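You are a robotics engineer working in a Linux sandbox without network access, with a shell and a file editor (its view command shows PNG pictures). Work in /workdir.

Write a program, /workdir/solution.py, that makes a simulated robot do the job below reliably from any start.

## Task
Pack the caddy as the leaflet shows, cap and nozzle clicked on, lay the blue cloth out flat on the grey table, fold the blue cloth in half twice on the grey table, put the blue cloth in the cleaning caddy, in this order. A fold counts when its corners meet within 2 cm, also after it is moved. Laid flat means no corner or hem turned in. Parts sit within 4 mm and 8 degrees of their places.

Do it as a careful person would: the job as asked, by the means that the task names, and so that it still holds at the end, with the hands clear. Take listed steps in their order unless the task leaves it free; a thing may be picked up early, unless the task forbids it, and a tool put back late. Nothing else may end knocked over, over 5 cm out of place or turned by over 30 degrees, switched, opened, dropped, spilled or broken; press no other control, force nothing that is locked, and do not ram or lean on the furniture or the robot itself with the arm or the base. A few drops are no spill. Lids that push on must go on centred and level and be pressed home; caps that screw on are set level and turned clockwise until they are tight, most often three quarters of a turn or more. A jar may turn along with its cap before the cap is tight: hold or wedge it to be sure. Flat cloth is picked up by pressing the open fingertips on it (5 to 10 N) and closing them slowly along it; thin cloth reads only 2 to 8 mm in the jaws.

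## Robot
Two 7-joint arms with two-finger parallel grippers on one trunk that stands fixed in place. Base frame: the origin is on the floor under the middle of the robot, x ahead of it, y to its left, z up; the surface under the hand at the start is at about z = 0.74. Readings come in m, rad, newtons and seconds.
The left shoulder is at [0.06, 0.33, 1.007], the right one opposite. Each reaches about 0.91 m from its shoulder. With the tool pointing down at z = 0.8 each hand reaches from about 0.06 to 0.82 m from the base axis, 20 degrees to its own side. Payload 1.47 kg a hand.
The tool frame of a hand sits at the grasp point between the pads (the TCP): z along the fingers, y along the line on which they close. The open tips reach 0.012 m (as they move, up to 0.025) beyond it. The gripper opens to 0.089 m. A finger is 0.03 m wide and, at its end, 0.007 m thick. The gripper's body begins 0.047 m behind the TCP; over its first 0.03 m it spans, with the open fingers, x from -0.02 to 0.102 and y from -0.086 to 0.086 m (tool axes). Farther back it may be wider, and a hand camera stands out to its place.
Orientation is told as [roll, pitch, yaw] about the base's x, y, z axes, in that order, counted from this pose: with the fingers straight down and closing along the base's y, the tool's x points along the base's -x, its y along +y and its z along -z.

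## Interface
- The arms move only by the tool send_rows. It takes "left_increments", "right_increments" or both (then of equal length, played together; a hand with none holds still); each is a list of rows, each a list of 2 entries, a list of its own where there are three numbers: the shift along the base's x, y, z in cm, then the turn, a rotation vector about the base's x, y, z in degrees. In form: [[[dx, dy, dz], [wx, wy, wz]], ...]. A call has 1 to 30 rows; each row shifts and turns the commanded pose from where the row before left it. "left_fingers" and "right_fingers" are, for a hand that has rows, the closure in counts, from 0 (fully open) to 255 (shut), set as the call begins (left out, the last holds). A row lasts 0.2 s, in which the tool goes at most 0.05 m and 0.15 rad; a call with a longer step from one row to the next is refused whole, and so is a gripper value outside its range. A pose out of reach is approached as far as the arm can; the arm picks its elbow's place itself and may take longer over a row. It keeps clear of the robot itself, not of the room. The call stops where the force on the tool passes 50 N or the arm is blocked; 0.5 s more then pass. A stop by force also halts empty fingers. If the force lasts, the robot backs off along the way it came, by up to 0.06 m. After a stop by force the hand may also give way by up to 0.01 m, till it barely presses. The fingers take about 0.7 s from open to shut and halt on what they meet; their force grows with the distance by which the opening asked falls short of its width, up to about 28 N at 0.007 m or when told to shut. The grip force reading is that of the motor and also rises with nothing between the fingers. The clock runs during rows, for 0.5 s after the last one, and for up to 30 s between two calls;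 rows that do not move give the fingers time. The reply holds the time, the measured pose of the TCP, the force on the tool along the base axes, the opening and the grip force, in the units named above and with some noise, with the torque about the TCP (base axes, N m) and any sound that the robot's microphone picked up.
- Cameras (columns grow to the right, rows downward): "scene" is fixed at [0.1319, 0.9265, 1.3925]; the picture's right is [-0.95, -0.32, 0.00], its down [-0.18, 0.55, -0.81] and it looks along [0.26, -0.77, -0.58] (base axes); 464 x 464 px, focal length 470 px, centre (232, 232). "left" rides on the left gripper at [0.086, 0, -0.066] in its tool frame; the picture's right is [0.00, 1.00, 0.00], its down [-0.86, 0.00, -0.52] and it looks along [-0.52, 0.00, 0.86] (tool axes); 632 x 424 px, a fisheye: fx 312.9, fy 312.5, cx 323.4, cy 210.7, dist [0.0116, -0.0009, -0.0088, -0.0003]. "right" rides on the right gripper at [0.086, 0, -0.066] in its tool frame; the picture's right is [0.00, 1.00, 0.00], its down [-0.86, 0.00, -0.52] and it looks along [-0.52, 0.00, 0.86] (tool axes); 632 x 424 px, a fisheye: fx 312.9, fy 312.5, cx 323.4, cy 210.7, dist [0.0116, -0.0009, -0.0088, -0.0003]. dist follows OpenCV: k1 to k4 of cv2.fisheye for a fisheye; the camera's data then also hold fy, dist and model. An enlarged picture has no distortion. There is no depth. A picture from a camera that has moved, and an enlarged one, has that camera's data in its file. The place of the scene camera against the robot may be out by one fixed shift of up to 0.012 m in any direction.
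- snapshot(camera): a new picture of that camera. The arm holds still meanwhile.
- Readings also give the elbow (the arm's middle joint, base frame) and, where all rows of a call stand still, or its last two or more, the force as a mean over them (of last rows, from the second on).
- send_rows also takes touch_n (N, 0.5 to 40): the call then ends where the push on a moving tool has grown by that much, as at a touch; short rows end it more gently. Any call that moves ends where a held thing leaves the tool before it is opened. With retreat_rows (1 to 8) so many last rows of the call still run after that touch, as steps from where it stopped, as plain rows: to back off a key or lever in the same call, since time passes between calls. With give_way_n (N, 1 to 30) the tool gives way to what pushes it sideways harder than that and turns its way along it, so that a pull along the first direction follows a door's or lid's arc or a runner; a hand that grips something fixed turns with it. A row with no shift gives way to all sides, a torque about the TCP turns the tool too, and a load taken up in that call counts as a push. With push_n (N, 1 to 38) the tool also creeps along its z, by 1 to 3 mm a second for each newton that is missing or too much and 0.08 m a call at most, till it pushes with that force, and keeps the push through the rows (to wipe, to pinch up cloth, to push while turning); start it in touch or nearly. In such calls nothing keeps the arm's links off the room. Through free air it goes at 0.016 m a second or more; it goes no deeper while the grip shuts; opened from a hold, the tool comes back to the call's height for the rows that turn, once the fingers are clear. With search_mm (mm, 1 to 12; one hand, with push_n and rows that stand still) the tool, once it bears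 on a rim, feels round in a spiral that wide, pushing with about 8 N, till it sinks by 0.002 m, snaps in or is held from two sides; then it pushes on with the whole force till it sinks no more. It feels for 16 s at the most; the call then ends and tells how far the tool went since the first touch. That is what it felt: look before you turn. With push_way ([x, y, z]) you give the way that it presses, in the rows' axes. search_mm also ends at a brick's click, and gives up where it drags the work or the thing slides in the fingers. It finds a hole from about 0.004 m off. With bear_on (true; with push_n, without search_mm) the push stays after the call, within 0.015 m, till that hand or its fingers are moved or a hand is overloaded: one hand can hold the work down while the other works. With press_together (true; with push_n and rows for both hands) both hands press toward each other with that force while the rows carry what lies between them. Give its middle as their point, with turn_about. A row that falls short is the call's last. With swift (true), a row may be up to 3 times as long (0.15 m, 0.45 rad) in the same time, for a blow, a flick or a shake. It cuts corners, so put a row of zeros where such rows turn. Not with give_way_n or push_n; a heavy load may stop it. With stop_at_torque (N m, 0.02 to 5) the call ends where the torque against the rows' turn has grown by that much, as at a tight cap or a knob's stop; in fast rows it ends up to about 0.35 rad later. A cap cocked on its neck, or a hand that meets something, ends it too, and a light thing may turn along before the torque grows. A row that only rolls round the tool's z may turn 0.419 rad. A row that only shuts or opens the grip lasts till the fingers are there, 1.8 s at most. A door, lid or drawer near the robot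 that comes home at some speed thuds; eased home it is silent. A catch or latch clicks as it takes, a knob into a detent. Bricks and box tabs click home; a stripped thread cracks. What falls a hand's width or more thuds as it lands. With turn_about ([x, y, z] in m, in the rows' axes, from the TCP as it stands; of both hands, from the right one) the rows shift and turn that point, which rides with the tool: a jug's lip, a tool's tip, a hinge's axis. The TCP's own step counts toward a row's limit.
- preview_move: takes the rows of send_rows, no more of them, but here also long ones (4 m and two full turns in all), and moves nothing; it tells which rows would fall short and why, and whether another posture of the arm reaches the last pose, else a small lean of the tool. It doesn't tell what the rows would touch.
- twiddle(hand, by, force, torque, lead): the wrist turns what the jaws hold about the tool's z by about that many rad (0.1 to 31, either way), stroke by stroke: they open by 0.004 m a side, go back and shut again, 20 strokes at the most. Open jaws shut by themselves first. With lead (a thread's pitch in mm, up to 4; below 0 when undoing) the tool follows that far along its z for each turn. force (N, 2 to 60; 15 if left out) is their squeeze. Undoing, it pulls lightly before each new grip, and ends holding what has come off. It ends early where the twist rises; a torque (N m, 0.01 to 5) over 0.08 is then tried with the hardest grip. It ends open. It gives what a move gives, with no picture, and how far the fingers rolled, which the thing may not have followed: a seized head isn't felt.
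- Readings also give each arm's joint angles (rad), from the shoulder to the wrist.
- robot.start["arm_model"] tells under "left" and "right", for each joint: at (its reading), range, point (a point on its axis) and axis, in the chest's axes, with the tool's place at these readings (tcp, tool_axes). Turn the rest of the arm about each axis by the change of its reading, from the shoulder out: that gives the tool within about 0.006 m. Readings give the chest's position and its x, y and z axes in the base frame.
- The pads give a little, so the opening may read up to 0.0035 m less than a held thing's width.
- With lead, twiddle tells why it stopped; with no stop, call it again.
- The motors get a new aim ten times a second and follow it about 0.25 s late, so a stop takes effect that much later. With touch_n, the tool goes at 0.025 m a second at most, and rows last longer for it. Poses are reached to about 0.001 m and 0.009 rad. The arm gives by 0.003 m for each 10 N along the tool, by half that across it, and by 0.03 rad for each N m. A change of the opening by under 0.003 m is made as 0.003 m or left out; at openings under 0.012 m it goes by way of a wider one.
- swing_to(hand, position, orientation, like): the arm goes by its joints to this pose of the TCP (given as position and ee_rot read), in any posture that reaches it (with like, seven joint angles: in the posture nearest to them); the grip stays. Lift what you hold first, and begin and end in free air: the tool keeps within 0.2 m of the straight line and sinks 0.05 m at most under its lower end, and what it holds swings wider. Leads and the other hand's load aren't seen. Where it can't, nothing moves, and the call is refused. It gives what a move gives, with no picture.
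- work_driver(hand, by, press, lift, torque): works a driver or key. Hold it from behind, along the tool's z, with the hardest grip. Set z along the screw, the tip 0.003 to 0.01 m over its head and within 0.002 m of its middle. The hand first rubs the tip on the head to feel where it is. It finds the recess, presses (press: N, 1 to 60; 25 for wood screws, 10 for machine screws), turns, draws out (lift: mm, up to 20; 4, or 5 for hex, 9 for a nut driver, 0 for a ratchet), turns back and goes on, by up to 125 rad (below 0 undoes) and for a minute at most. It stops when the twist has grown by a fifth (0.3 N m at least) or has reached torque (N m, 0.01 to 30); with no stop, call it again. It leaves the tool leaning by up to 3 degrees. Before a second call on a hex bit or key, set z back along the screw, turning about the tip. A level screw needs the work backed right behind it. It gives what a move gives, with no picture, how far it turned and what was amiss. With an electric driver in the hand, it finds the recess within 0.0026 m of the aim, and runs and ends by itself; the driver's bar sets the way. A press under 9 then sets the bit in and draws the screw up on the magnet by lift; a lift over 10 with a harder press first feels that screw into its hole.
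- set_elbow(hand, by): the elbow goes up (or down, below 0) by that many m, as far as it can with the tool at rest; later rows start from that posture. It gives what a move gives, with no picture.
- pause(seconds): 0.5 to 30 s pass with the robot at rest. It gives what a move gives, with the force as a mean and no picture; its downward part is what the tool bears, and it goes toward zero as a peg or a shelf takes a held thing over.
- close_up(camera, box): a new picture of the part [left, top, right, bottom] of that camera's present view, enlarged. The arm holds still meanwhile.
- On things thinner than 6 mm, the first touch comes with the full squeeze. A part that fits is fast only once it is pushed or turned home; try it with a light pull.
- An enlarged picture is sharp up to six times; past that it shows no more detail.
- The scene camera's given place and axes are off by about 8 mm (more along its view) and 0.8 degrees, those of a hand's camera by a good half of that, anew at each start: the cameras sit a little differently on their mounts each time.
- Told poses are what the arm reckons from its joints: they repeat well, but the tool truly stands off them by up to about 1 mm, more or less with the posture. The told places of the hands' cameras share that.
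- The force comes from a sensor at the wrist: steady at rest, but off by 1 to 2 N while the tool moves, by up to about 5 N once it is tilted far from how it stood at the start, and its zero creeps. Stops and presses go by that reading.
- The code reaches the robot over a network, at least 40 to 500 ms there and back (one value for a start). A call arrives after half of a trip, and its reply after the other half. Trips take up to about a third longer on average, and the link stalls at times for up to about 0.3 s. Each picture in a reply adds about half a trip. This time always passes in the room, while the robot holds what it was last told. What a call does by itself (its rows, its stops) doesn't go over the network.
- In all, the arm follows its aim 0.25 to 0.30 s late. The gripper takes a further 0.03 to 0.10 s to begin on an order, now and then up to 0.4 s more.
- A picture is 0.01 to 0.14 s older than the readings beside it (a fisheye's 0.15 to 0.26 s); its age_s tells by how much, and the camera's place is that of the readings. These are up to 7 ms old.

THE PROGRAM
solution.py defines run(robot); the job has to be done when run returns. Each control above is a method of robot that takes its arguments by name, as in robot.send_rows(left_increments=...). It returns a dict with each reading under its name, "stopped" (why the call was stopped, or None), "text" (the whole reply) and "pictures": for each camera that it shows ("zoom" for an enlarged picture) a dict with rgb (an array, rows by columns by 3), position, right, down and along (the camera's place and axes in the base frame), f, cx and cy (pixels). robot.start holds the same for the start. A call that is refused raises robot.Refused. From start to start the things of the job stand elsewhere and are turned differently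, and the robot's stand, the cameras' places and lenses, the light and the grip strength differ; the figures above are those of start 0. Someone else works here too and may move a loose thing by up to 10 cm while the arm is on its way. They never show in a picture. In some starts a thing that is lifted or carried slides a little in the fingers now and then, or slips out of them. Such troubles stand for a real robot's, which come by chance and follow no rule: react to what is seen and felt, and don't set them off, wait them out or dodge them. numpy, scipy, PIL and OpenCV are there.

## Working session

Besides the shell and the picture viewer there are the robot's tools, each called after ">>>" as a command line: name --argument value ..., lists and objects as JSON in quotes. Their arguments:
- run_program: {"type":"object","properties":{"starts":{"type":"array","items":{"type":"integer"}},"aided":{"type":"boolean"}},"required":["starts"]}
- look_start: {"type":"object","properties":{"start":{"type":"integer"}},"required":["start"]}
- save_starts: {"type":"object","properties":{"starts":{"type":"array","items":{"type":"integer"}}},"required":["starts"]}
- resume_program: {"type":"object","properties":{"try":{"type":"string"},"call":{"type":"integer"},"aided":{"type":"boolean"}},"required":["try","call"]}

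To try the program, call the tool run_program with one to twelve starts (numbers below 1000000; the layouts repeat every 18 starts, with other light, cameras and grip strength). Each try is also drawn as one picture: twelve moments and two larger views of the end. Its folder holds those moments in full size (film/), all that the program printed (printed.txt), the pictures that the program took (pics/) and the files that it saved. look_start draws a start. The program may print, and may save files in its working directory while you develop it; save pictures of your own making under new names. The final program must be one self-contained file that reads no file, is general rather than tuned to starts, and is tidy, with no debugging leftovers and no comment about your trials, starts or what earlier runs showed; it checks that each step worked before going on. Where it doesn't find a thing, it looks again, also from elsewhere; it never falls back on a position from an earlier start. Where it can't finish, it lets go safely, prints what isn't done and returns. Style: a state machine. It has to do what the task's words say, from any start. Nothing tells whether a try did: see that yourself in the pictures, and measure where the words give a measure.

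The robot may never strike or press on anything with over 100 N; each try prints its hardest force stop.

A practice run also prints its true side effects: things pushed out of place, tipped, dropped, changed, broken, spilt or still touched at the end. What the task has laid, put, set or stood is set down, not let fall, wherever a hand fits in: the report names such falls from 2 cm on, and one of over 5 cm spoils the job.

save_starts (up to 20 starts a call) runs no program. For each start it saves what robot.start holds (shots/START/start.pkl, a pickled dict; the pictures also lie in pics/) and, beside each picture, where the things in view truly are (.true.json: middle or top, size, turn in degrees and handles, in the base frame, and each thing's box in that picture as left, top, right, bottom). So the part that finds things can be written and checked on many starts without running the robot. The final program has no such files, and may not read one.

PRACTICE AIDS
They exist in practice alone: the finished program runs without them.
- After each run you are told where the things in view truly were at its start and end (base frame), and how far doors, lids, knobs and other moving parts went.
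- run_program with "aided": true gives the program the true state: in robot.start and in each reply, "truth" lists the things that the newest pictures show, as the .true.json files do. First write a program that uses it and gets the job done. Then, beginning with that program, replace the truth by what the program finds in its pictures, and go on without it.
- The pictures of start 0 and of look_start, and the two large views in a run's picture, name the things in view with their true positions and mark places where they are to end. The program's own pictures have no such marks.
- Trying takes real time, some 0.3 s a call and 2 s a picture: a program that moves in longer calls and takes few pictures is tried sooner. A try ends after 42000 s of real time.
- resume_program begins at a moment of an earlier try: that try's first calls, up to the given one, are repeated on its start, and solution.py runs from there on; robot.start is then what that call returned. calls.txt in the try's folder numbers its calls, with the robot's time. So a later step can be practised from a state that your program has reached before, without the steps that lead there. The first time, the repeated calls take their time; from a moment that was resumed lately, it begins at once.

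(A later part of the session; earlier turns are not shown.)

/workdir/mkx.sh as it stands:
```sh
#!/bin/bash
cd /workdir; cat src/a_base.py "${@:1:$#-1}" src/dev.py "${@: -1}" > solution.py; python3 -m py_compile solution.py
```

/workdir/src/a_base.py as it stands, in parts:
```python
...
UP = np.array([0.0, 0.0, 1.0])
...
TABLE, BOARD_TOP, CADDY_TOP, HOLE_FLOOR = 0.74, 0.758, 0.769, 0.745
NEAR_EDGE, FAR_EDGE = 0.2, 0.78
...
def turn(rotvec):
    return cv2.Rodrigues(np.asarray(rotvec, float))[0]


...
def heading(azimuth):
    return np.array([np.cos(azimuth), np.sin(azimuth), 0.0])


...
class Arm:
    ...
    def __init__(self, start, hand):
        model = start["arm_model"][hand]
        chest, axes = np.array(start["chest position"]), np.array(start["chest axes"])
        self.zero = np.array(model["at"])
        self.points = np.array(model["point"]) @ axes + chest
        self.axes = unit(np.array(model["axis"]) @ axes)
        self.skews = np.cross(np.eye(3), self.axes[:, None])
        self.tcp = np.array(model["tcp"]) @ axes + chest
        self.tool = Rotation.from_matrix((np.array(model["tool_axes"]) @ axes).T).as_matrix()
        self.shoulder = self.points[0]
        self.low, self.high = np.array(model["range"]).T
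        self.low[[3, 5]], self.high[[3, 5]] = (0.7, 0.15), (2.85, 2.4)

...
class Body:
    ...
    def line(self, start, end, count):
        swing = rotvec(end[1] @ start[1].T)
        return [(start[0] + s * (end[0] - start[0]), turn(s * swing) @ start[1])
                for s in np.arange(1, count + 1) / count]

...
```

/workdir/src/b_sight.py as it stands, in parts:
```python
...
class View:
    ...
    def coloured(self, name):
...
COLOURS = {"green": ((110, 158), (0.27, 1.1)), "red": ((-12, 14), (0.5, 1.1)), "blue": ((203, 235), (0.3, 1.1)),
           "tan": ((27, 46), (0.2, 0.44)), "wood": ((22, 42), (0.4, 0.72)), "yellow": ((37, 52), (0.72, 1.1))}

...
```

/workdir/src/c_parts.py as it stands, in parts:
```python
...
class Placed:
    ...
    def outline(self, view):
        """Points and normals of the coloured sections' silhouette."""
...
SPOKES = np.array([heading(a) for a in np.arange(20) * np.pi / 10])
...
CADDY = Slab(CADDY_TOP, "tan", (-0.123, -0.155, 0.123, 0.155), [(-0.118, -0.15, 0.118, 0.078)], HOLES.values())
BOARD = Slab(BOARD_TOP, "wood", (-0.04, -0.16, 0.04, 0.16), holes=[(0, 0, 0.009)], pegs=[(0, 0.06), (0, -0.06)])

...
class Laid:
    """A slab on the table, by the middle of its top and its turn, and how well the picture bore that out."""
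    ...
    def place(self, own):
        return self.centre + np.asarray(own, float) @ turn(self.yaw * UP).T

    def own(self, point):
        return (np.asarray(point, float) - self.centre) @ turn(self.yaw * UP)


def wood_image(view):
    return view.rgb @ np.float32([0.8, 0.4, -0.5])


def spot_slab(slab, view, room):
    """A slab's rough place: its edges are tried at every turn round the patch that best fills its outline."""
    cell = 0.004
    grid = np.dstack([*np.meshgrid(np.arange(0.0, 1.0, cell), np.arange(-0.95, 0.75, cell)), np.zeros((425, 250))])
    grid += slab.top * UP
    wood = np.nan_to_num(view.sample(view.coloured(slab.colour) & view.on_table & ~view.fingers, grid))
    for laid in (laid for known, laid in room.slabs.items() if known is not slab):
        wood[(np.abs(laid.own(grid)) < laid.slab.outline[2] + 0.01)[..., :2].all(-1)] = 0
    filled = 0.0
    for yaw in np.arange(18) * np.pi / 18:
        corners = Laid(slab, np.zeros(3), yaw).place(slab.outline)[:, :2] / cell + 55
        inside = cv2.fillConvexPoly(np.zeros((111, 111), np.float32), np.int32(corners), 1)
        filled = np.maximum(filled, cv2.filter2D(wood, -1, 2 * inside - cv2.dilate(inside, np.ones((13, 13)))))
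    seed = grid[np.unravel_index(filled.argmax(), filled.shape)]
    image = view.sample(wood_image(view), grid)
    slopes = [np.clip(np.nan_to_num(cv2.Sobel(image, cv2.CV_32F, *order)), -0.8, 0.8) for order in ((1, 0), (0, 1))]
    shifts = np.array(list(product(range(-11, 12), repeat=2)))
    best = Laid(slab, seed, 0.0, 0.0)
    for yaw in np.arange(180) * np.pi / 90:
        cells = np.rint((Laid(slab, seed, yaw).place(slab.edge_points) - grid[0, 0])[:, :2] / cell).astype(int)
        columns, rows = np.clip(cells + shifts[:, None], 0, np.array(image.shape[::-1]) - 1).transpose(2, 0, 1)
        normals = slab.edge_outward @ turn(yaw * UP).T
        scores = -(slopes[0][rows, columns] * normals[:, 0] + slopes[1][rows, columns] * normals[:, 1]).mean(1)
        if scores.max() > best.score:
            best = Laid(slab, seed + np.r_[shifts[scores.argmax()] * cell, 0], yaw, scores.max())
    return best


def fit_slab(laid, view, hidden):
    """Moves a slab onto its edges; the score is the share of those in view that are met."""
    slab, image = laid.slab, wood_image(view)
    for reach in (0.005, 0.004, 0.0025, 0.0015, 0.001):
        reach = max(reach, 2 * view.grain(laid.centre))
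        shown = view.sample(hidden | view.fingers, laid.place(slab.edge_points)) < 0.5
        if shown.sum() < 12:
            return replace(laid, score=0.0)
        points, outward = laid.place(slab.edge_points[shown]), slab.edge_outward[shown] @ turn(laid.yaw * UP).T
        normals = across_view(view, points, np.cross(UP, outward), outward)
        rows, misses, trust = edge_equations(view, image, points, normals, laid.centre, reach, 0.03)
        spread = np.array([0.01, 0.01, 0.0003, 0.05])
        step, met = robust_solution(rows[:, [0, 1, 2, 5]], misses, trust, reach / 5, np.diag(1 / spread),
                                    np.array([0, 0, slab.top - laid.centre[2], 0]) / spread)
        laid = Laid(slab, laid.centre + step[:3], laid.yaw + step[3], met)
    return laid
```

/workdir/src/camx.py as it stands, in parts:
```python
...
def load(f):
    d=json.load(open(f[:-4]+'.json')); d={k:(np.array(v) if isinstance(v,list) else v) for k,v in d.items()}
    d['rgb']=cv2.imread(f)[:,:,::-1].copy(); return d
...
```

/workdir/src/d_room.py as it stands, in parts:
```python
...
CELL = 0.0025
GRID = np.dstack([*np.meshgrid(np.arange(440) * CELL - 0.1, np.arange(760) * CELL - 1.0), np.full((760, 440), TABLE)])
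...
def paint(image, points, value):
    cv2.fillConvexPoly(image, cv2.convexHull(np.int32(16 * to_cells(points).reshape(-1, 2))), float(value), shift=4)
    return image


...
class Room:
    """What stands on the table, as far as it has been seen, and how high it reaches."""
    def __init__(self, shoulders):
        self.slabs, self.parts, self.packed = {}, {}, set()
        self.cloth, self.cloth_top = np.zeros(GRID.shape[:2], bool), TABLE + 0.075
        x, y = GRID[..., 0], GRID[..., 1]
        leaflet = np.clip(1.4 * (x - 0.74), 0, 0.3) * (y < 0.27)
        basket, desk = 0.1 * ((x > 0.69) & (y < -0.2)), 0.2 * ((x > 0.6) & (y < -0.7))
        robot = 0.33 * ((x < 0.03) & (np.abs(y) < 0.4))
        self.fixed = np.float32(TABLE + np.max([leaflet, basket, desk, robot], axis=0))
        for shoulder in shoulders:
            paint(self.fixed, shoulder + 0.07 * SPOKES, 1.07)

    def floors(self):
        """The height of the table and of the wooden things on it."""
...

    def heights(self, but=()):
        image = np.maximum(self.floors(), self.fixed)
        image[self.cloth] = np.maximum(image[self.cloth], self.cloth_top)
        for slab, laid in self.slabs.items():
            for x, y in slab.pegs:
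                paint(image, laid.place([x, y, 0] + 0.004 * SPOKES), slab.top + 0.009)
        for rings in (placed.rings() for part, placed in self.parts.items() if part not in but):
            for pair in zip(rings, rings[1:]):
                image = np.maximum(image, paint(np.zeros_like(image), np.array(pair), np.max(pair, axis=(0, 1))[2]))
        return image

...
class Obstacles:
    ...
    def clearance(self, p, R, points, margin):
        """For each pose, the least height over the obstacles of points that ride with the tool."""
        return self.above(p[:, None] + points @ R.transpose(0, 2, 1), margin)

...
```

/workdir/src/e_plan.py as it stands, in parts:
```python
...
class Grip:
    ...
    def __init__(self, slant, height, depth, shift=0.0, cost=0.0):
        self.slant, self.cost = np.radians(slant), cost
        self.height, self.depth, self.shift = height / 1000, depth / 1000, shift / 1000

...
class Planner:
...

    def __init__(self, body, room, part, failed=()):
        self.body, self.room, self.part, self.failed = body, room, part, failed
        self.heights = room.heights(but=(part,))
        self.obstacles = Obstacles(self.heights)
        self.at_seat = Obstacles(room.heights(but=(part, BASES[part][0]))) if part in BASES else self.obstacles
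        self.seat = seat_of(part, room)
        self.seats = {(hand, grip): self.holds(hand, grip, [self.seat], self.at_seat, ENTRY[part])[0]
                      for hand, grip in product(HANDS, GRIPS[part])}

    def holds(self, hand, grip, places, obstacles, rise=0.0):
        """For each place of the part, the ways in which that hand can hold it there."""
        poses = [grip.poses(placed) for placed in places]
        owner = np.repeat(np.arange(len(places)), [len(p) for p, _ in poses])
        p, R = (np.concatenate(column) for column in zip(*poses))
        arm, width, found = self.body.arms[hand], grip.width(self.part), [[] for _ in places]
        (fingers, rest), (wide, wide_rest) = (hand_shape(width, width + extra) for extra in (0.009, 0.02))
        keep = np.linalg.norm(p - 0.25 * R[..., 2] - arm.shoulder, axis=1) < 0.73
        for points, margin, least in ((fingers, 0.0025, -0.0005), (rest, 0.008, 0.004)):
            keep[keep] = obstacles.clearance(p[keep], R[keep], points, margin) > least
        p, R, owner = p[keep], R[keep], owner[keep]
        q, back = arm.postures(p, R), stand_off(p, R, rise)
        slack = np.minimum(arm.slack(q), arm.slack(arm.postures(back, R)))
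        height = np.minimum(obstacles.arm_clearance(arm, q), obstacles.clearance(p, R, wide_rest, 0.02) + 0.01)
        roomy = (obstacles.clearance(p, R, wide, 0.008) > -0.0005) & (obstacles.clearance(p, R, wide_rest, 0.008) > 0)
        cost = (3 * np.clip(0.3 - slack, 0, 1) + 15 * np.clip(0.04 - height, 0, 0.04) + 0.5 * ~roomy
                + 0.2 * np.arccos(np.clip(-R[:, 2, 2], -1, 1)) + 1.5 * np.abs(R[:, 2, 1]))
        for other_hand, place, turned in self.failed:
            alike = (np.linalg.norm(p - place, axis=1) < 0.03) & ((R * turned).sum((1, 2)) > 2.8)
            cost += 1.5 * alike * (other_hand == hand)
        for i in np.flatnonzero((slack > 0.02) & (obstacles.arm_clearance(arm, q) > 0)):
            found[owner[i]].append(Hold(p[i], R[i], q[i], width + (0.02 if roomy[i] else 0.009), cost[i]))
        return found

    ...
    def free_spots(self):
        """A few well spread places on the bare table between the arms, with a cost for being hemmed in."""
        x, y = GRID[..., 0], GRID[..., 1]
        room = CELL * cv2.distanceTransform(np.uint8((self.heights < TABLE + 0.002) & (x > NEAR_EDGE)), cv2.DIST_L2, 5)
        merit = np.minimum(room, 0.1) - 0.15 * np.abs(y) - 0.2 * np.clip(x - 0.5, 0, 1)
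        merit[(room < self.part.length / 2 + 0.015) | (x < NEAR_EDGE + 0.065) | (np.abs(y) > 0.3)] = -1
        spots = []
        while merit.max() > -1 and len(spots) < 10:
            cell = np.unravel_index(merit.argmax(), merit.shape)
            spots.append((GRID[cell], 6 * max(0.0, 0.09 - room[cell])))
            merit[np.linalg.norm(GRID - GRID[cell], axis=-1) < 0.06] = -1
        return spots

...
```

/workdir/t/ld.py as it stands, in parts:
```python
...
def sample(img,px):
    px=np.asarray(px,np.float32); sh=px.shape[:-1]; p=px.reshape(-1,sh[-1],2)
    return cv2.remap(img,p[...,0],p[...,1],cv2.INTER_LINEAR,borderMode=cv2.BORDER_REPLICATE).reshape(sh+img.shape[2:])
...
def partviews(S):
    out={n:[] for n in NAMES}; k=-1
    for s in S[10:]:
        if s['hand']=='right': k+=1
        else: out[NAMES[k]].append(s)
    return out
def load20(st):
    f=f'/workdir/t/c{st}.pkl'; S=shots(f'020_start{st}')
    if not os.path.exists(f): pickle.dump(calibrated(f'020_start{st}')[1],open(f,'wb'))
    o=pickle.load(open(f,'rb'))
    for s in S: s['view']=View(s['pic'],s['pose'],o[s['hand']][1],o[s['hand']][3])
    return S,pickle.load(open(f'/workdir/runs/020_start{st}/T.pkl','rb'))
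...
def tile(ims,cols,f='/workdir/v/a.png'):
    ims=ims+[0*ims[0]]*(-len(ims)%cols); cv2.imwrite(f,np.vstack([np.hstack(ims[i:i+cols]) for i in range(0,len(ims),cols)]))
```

```bash
cd /workdir; python3 - <<'EOF'
s=open('src/a_base.py').read()
s=s.replace("self.low[[3, 5]], self.high[[3, 5]] = (0.7, 0.15), (2.85, 2.4)","self.low[[3, 5]], self.high[5] = (0.7, -1.2), 2.7")
open('src/a_base.py','w').write(s)
s=open('src/d_room.py').read()
s=s.replace('''        x, y = GRID[..., 0], GRID[..., 1]
        leaflet = np.clip(1.4 * (x - 0.74), 0, 0.3) * (y < 0.27)
''','''        x, y = GRID[..., 0], GRID[..., 1]
''').replace("np.max([leaflet, basket, desk, robot], axis=0)","np.max([basket, desk, robot], axis=0)")
s=s.replace('''    def heights(self, but=()):
        image = np.maximum(self.floors(), self.fixed)
        image[self.cloth] = np.maximum(image[self.cloth], self.cloth_top)
''','''    def heights(self, but=(), leaflet_from=0.74):
        leaflet = TABLE + np.clip(1.4 * (GRID[..., 0] - leaflet_from), 0, 0.3) * (GRID[..., 1] < 0.27)
        inward = CELL * cv2.distanceTransform(np.uint8(self.cloth), cv2.DIST_L2, 5)
        cloth = np.minimum(TABLE + 0.004 * self.cloth + 1.5 * inward, self.cloth_top)
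        image = np.float32(np.max([self.floors(), self.fixed, leaflet, cloth], axis=0))
''')
open('src/d_room.py','w').write(s)
s=open('src/e_plan.py').read()
s=s.replace('''    def __init__(self, body, room, part, failed=()):
        self.body, self.room, self.part, self.failed = body, room, part, failed
        self.heights = room.heights(but=(part,))
''','''    def __init__(self, body, room, part, failed=()):
        self.body, self.part, self.failed = body, part, failed
        self.heights = room.heights((part,), max(0.74, room.parts[part].centre[0] + 0.07))
''')
s=s.replace('''        for points, margin, least in ((fingers, 0.0025, -0.0005), (rest, 0.008, 0.004)):
            keep[keep] = obstacles.clearance(p[keep], R[keep], points, margin) > least
        p, R, owner = p[keep], R[keep], owner[keep]
''','''        p, R, owner = p[keep], R[keep], owner[keep]
        short = np.maximum(-obstacles.clearance(p, R, fingers, 0.0025), 0) / np.maximum(-R[:, 2, 2], 0.01)
        p = p - (short + 0.001 * (short > 0))[:, None] * R[..., 2]
        keep = (short < 0.55 * grip.depth - 0.001) & (obstacles.clearance(p, R, rest, 0.008) > 0.004)
        p, R, owner, short = p[keep], R[keep], owner[keep], short[keep]
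''')
s=s.replace('''                + 0.2 * np.arccos(np.clip(-R[:, 2, 2], -1, 1)) + 1.5 * np.abs(R[:, 2, 1]))''','''                + 0.2 * np.arccos(np.clip(-R[:, 2, 2], -1, 1)) + 1.5 * np.abs(R[:, 2, 1])
                + 2.5 * np.clip(0.45 - q[:, 5], 0, 0.4) + 2 * short / grip.depth)''')
s=s.replace("(slack > 0.02)","(slack > 0.03)")
open('src/e_plan.py','w').write(s)
EOF
cat > t/q8.py <<'EOF'
exec(open('/workdir/t/ld.py').read())
ims=[]
for st in (1,2,4,5,6,8,9,10,11,12,14,16):
    S,T=load20(st); L,_,P=pickle.load(open(f'/workdir/t/room{st}.pkl','rb')); l=Laid(BOARD,*L[1]); v=partviews(S)['keyboard brush'][-1]['view']
    if heading(l.yaw+np.pi/2)[0]>0: l.yaw+=np.pi
    l=fit_slab(l,v,v.fingers); G=l.place(np.dstack([*np.meshgrid(np.arange(-.05,.05,.0005),np.arange(-.03,.12,.0005)),np.zeros((300,200))]))
    im=np.uint8(np.clip(np.nan_to_num(v.sample(v.rgb,G))*140,0,255))[:,:,::-1].copy()
    for y in(0,.05,.1): cv2.line(im,(0,int((y+.03)/.0005)),(200,int((y+.03)/.0005)),(255,0,0),1)
    for x in(-.04,0,.04): cv2.line(im,(int((x+.05)/.0005),0),(int((x+.05)/.0005),300),(255,0,0),1)
    ims.append(im)
tile(ims,6)
EOF
python3 t/q8.py; python3 t/pl.py 4 5 6 10 12 14 16 2 | grep -v brush
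```

```text
layout 4
  spray t0 || l g0 1.15: az149 ln0 c0.00 > az119 ln0 c0.00 @0.40,0.24 || r g0 0.32: az14 ln0 c0.00 > az300 ln0 c0.00 1.1s
  blower t82 || l g65 0.83: az85 ln-17 c0.06 > az75 ln65 c0.37 0.1s
  cap t90 NO PLAN 0.7s
  nozzle t99 NO PLAN 0.5s
layout 5
  spray t89 || l g70 0.82: az95 ln-19 c0.07 > az75 ln70 c0.38 0.1s
  blower t82 || l g65 0.96: az274 ln-17 c0.06 > az59 ln65 c0.37 0.1s
  cap t0 || l g0 0.48: az60 ln0 c0.16 > az344 ln0 c0.00 0.3s
  nozzle t100 || r g95 2.52: az250 ln-5 c1.12 TIGHT > az285 ln95 c0.69 0.8s
layout 6
  spray t0 || l g0 1.01: az74 ln0 c0.00 > az45 ln0 c0.00 @0.50,0.10 || r g0 0.25: az0 ln0 c0.00 > az300 ln0 c0.00 1.0s
  blower t82 || l g82 1.49: az100 ln0 c0.00 > az29 ln0 c0.00 @0.52,0.16 || r g65 0.78: az29 ln-17 c0.06 > az255 ln65 c0.37 0.9s
  cap t89 || l g75 1.58: az280 ln-14 c0.07 > az240 ln-14 c0.05 @0.30,0.11 || r g75 0.77: az240 ln-14 c0.05 > az90 ln75 c0.26 1.6s
  nozzle t99 NO PLAN 0.4s
layout 10
  spray t89 || r g90 2.60: az342 ln0 c1.00 > az330 ln0 c0.00 @0.46,-0.22 || l g70 0.69: az330 ln-20 c0.07 > az75 ln70 c0.38 1.1s
  blower t82 || r g65 1.01: az71 ln-17 c0.09 > az75 ln65 c0.37 1.2s
  cap t179 || l g-110 2.25: az90 ln69 c0.52 > az150 ln-20 c0.07 @0.30,-0.15 || l g90 0.72: az330 ln0 c0.00 > az90 ln90 c0.47 1.3s
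  nozzle t100 NO PLAN 0.5s
layout 12
  spray t89 || l g70 1.01: az259 ln-19 c0.07 > az59 ln70 c0.41 0.9s
  blower t82 || l g-82 1.74: az327 ln0 c0.05 > az240 ln0 c0.00 @0.36,-0.13 || l g65 0.78: az59 ln-17 c0.06 > az90 ln65 c0.37 1.0s
  cap t0 || l g35 0.81: az74 ln34 c0.12 > az59 ln35 c0.21 0.3s
  nozzle t100 NO PLAN 0.4s
layout 14
  spray t89 || l g90 2.79: az84 ln0 c1.30 > az59 ln0 c0.00 @0.60,0.02 || l g70 0.85: az59 ln-20 c0.07 > az90 ln70 c0.41 0.8s
  blower t0 || l g0 0.22: az29 ln0 c0.00 > az330 ln0 c0.00 0.2s
  cap t90 || l g-90 1.88: az36 ln0 c0.06 > az330 ln0 c0.00 @0.30,-0.08 || r g75 0.91: az149 ln-14 c0.05 > az255 ln75 c0.26 1.3s
  nozzle t99 NO PLAN 0.5s
layout 16
  spray t0 || r g40 0.76: az299 ln40 c0.14 > az255 ln40 c0.14 0.2s
  blower t82 || l g65 2.27: az260 ln-17 c0.78 > az240 ln65 c0.23 @0.29,0.00 || r g0 0.24: az300 ln0 c0.00 > az240 ln0 c0.00 0.6s
  cap t0 || r g0 0.54: az345 ln0 c0.00 > az255 ln0 c0.16 0.3s
  nozzle t99 || l g95 2.85: az211 ln-4 c0.52 TIGHT > az180 ln-4 c0.02 @0.40,0.15 || r g95 1.58: az180 ln-4 c0.02 > az300 ln95 c0.82 1.3s
layout 2
  spray t0 || r g40 0.67: az299 ln40 c0.14 > az240 ln40 c0.14 0.1s
  blower t82 || l g65 1.19: az276 ln-17 c0.06 > az90 ln65 c0.52 0.9s
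  cap t179 || l g160 2.12: az119 ln-20 c0.07 > az89 ln70 c0.54 @0.64,0.02 || r g75 0.85: az89 ln-14 c0.05 > az59 ln75 c0.26 0.9s
  nozzle t100 || l g90 2.23: az254 ln-10 c0.60 TIGHT > az75 ln90 c0.58 0.6s
```

View /workdir/v/a.png

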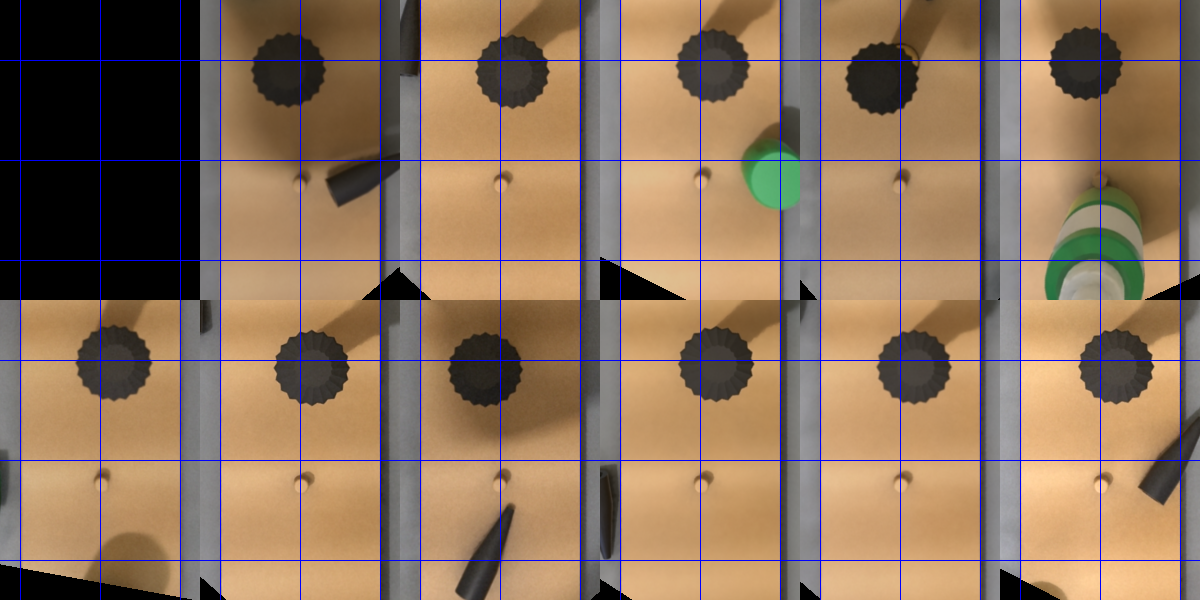

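```bash
cd /workdir; python3 - <<'EOF'
s=open('src/d_room.py').read()
s=s.replace("shoulder + 0.07 * SPOKES, 1.07)","shoulder + 0.07 * SPOKES, 0.92)")
s=s.replace('''            for x, y in slab.pegs:
                paint(image, laid.place([x, y, 0] + 0.004 * SPOKES), slab.top + 0.009)
''','''            if slab.pegs:
                paint(image, min(laid.place(slab.pegs), key=lambda peg: peg[0]) + 0.004 * SPOKES, slab.top + 0.009)
''')
open('src/d_room.py','w').write(s)
s=open('src/c_parts.py').read()
s=s.replace("pegs=[(0, 0.06), (0, -0.06)]","pegs=[(0, 0.06, 0), (0, -0.06, 0)]")
open('src/c_parts.py','w').write(s)
EOF
cat > t/q9.py <<'EOF'
exec(open('/workdir/t/ld.py').read())
SH=np.array([[.06,.33,1],[.06,-.33,1]])
for st in (1,2,4,5,6,8,9,10,11,12,14,16):
    S,T=load20(st); room=Room(SH); line=str(st)
    for slab,vs,n in((CADDY,(S[1],S[3],S[2]),'cleaning caddy'),(BOARD,(S[0],S[2],S[3]),'keyboard brush')):
        for s in vs:
            v=s['view']; r=spot_slab(slab,v,room); l=fit_slab(r,v,v.fingers); line+=' | %.2f %.2f %d'%(r.score,l.score,1000*np.linalg.norm((l.centre-T[n]['centre'])[:2]))
            if slab not in room.slabs: room.slabs[slab]=l
    print(line)
EOF
python3 t/q9.py
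```

```text
1 | 0.82 0.95 3 | 0.70 0.99 3 | 0.36 0.65 3 | 0.35 0.49 314 | 0.19 0.38 299 | 0.36 0.46 957
2 | 0.74 0.99 1 | 0.55 1.00 1 | 0.24 0.63 7 | 0.75 0.90 4 | 0.70 0.86 3 | 0.65 0.80 2
4 | 0.82 0.97 1 | 0.75 0.99 1 | 0.50 0.75 2 | 0.76 0.80 0 | 0.21 0.04 89 | 0.49 0.92 4
5 | 0.78 0.94 1 | 0.74 0.86 1 | 0.21 0.56 8 | 0.78 0.84 3 | 0.20 0.40 326 | 0.71 0.90 3
6 | 0.82 1.00 0 | 0.72 1.00 0 | 0.13 0.24 49 | 0.80 0.85 1 | 0.79 0.80 1 | 0.68 0.86 1
8 | 0.93 1.00 3 | 0.79 0.99 3 | 0.32 0.63 3 | 0.89 0.93 0 | 0.76 0.87 0 | 0.68 0.82 3
9 | 0.77 0.97 1 | 0.58 0.94 1 | 0.26 0.78 3 | 0.88 0.90 1 | 0.72 0.91 1 | 0.35 0.46 1003
10 | 0.75 0.99 1 | 0.59 0.90 1 | 0.10 0.19 1078 | 0.97 0.89 1 | 0.75 0.88 0 | 0.78 0.84 5
11 | 0.81 1.00 0 | 0.70 0.96 0 | 0.21 0.49 43 | 0.85 0.94 1 | 0.75 1.00 0 | 0.75 0.96 1
12 | 0.86 0.95 2 | 0.74 0.67 2 | 0.37 0.82 2 | 0.80 0.95 2 | 0.70 0.87 2 | 0.74 0.88 6
14 | 0.91 0.99 0 | 0.74 1.00 0 | 0.49 0.61 1 | 0.76 0.88 0 | 0.23 0.37 288 | 0.59 0.79 1
16 | 0.84 0.88 1 | 0.64 0.83 1 | 0.18 0.32 1062 | 0.74 0.93 0 | 0.62 0.84 0 | 0.54 0.77 2
```

```bash
cd /workdir; python3 - <<'EOF'
s=open('src/c_parts.py').read()
a=s.index("    wood = np.nan_to_num(view.sample(view.coloured(slab.colour)"); b=s.index("def fit_slab(")
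s=s[:a]+'''    wood = np.nan_to_num(view.sample(view.coloured(slab.colour) & ~view.fingers, grid))
    for laid in (laid for known, laid in room.slabs.items() if known is not slab):
        wood[(np.abs(laid.own(grid)) < laid.slab.outline[2] + 0.01)[..., :2].all(-1)] = 0
    filled = 0.0
    for yaw in np.arange(18) * np.pi / 18:
        corners = Laid(slab, np.zeros(3), yaw).place(slab.outline)[:, :2] / cell + 55
        inside = cv2.fillConvexPoly(np.zeros((111, 111), np.float32), np.int32(corners), 1)
        filled = np.maximum(filled, cv2.filter2D(wood, -1, 2 * inside - cv2.dilate(inside, np.ones((19, 19)))))
    filled[(grid[..., 0] < NEAR_EDGE) | (grid[..., 0] > FAR_EDGE) | (np.abs(grid[..., 1]) > 0.62)] = 0
    image = view.sample(wood_image(view), grid)
    slopes = [np.clip(np.nan_to_num(cv2.Sobel(image, cv2.CV_32F, *order)), -0.8, 0.8) for order in ((1, 0), (0, 1))]
    shifts = np.array(list(product(range(-11, 12), repeat=2)))
    best = Laid(slab, grid[0, 0], 0.0, 0.0)
    while best.score < 0.5 and filled.max() > 0.1 * inside.sum():
        seed = grid[np.unravel_index(filled.argmax(), filled.shape)]
        filled[np.linalg.norm(grid - seed, axis=-1) < 0.2] = 0
        for yaw in np.arange(180) * np.pi / 90:
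            cells = np.rint((Laid(slab, seed, yaw).place(slab.edge_points) - grid[0, 0])[:, :2] / cell).astype(int)
            columns, rows = np.clip(cells + shifts[:, None], 0, np.array(image.shape[::-1]) - 1).transpose(2, 0, 1)
            normals = slab.edge_outward @ turn(yaw * UP).T
            scores = -(slopes[0][rows, columns] * normals[:, 0] + slopes[1][rows, columns] * normals[:, 1]).mean(1)
            if scores.max() > best.score:
                best = Laid(slab, seed + np.r_[shifts[scores.argmax()] * cell, 0], yaw, scores.max())
    return best


'''+s[b:]
open('src/c_parts.py','w').write(s)
s=open('src/b_sight.py').read()
s=s.replace('"wood": ((22, 42), (0.4, 0.72))','"wood": ((22, 64), (0.3, 0.75))')
open('src/b_sight.py','w').write(s)
EOF
python3 t/q9.py; rm t/room1.pkl; python3 t/pl.py 1 4 6 16| grep -v brush
```

```text
1 | 0.82 0.95 3 | 0.70 0.99 3 | 0.36 0.65 3 | 0.71 0.82 0 | 0.51 0.77 0 | 0.59 0.76 3
2 | 0.74 0.99 1 | 0.55 1.00 1 | 0.24 0.63 7 | 0.75 0.90 4 | 0.70 0.86 3 | 0.65 0.80 2
4 | 0.82 0.97 1 | 0.75 0.99 1 | 0.50 0.75 2 | 0.76 0.80 0 | 0.31 0.49 269 | 0.49 0.92 4
5 | 0.78 0.94 1 | 0.74 0.86 1 | 0.21 0.56 8 | 0.78 0.84 3 | 0.49 0.75 16 | 0.71 0.90 3
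6 | 0.82 1.00 0 | 0.72 1.00 0 | 0.13 0.24 49 | 0.80 0.85 1 | 0.79 0.80 1 | 0.68 0.86 1
8 | 0.93 1.00 3 | 0.79 0.99 3 | 0.32 0.63 3 | 0.89 0.93 0 | 0.76 0.87 0 | 0.68 0.82 3
9 | 0.77 0.97 1 | 0.58 0.94 1 | 0.26 0.78 3 | 0.88 0.90 1 | 0.72 0.91 1 | 0.61 0.84 1
10 | 0.75 0.99 1 | 0.59 0.90 1 | 0.32 0.35 235 | 0.97 0.89 1 | 0.75 0.88 0 | 0.78 0.84 5
11 | 0.81 1.00 0 | 0.70 0.96 0 | 0.30 0.28 233 | 0.85 0.94 1 | 0.75 1.00 0 | 0.75 0.96 1
12 | 0.86 0.95 2 | 0.74 0.67 2 | 0.26 0.82 2 | 0.80 0.95 2 | 0.70 0.87 2 | 0.74 0.88 6
14 | 0.91 0.99 0 | 0.74 1.00 0 | 0.49 0.61 1 | 0.76 0.88 0 | 0.45 0.80 0 | 0.59 0.79 1
16 | 0.84 0.88 1 | 0.64 0.83 1 | 0.18 0.20 863 | 0.74 0.93 0 | 0.62 0.84 0 | 0.54 0.77 2
layout 1
  spray t89 || l g70 1.41: az274 ln-19 c0.07 > az105 ln70 c0.75 0.7s
  blower t0 || l g0 1.06: az45 ln0 c0.00 > az344 ln0 c0.00 @0.30,-0.07 || r g0 0.28: az0 ln0 c0.00 > az270 ln0 c0.04 1.1s
  cap t0 || r g0 0.60: az345 ln0 c0.26 > az270 ln0 c0.00 0.3s
  nozzle t100 || l g100 2.96: az155 ln0 c0.93 TIGHT > az29 ln0 c0.00 @0.51,0.20 || r g95 0.97: az29 ln-4 c0.05 > az270 ln95 c0.38 0.7s
layout 4
  spray t0 || l g0 1.00: az149 ln0 c0.00 > az75 ln0 c0.00 @0.28,-0.14 || r g0 0.22: az0 ln0 c0.00 > az300 ln0 c0.00 1.0s
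  blower t82 || l g65 0.83: az85 ln-17 c0.06 > az75 ln65 c0.37 0.1s
  cap t90 || l g75 2.63: az294 ln-15 c1.08 TIGHT > az210 ln-14 c0.05 @0.30,0.23 || r g75 0.81: az210 ln-14 c0.05 > az45 ln75 c0.26 1.0s
  nozzle t99 NO PLAN 0.4s
layout 6
  spray t0 || l g0 1.01: az74 ln0 c0.00 > az45 ln0 c0.00 @0.50,0.10 || r g0 0.25: az0 ln0 c0.00 > az300 ln0 c0.00 0.9s
  blower t82 || l g82 1.49: az100 ln0 c0.00 > az29 ln0 c0.00 @0.52,0.16 || r g65 0.78: az29 ln-17 c0.06 > az255 ln65 c0.37 0.8s
  cap t89 || l g75 1.58: az280 ln-14 c0.07 > az240 ln-14 c0.05 @0.30,0.11 || r g75 0.77: az240 ln-14 c0.05 > az90 ln75 c0.26 1.4s
  nozzle t99 || l g-100 1.59: az181 ln0 c0.00 > az180 ln0 c0.00 @0.52,0.16 || r g95 0.94: az360 ln-4 c0.02 > az255 ln95 c0.38 0.6s
layout 16
  spray t0 || r g40 0.76: az299 ln40 c0.14 > az255 ln40 c0.14 0.2s
  blower t82 || l g65 1.87: az258 ln-17 c0.33 > az59 ln65 c0.23 @0.40,0.15 || r g0 0.32: az300 ln0 c0.00 > az240 ln0 c0.00 0.8s
  cap t0 || r g0 0.53: az345 ln0 c0.00 > az255 ln0 c0.15 0.3s
  nozzle t99 || l g95 2.85: az211 ln-4 c0.52 TIGHT > az180 ln-4 c0.02 @0.40,0.15 || r g95 1.58: az180 ln-4 c0.02 > az300 ln95 c0.82 1.3s
```

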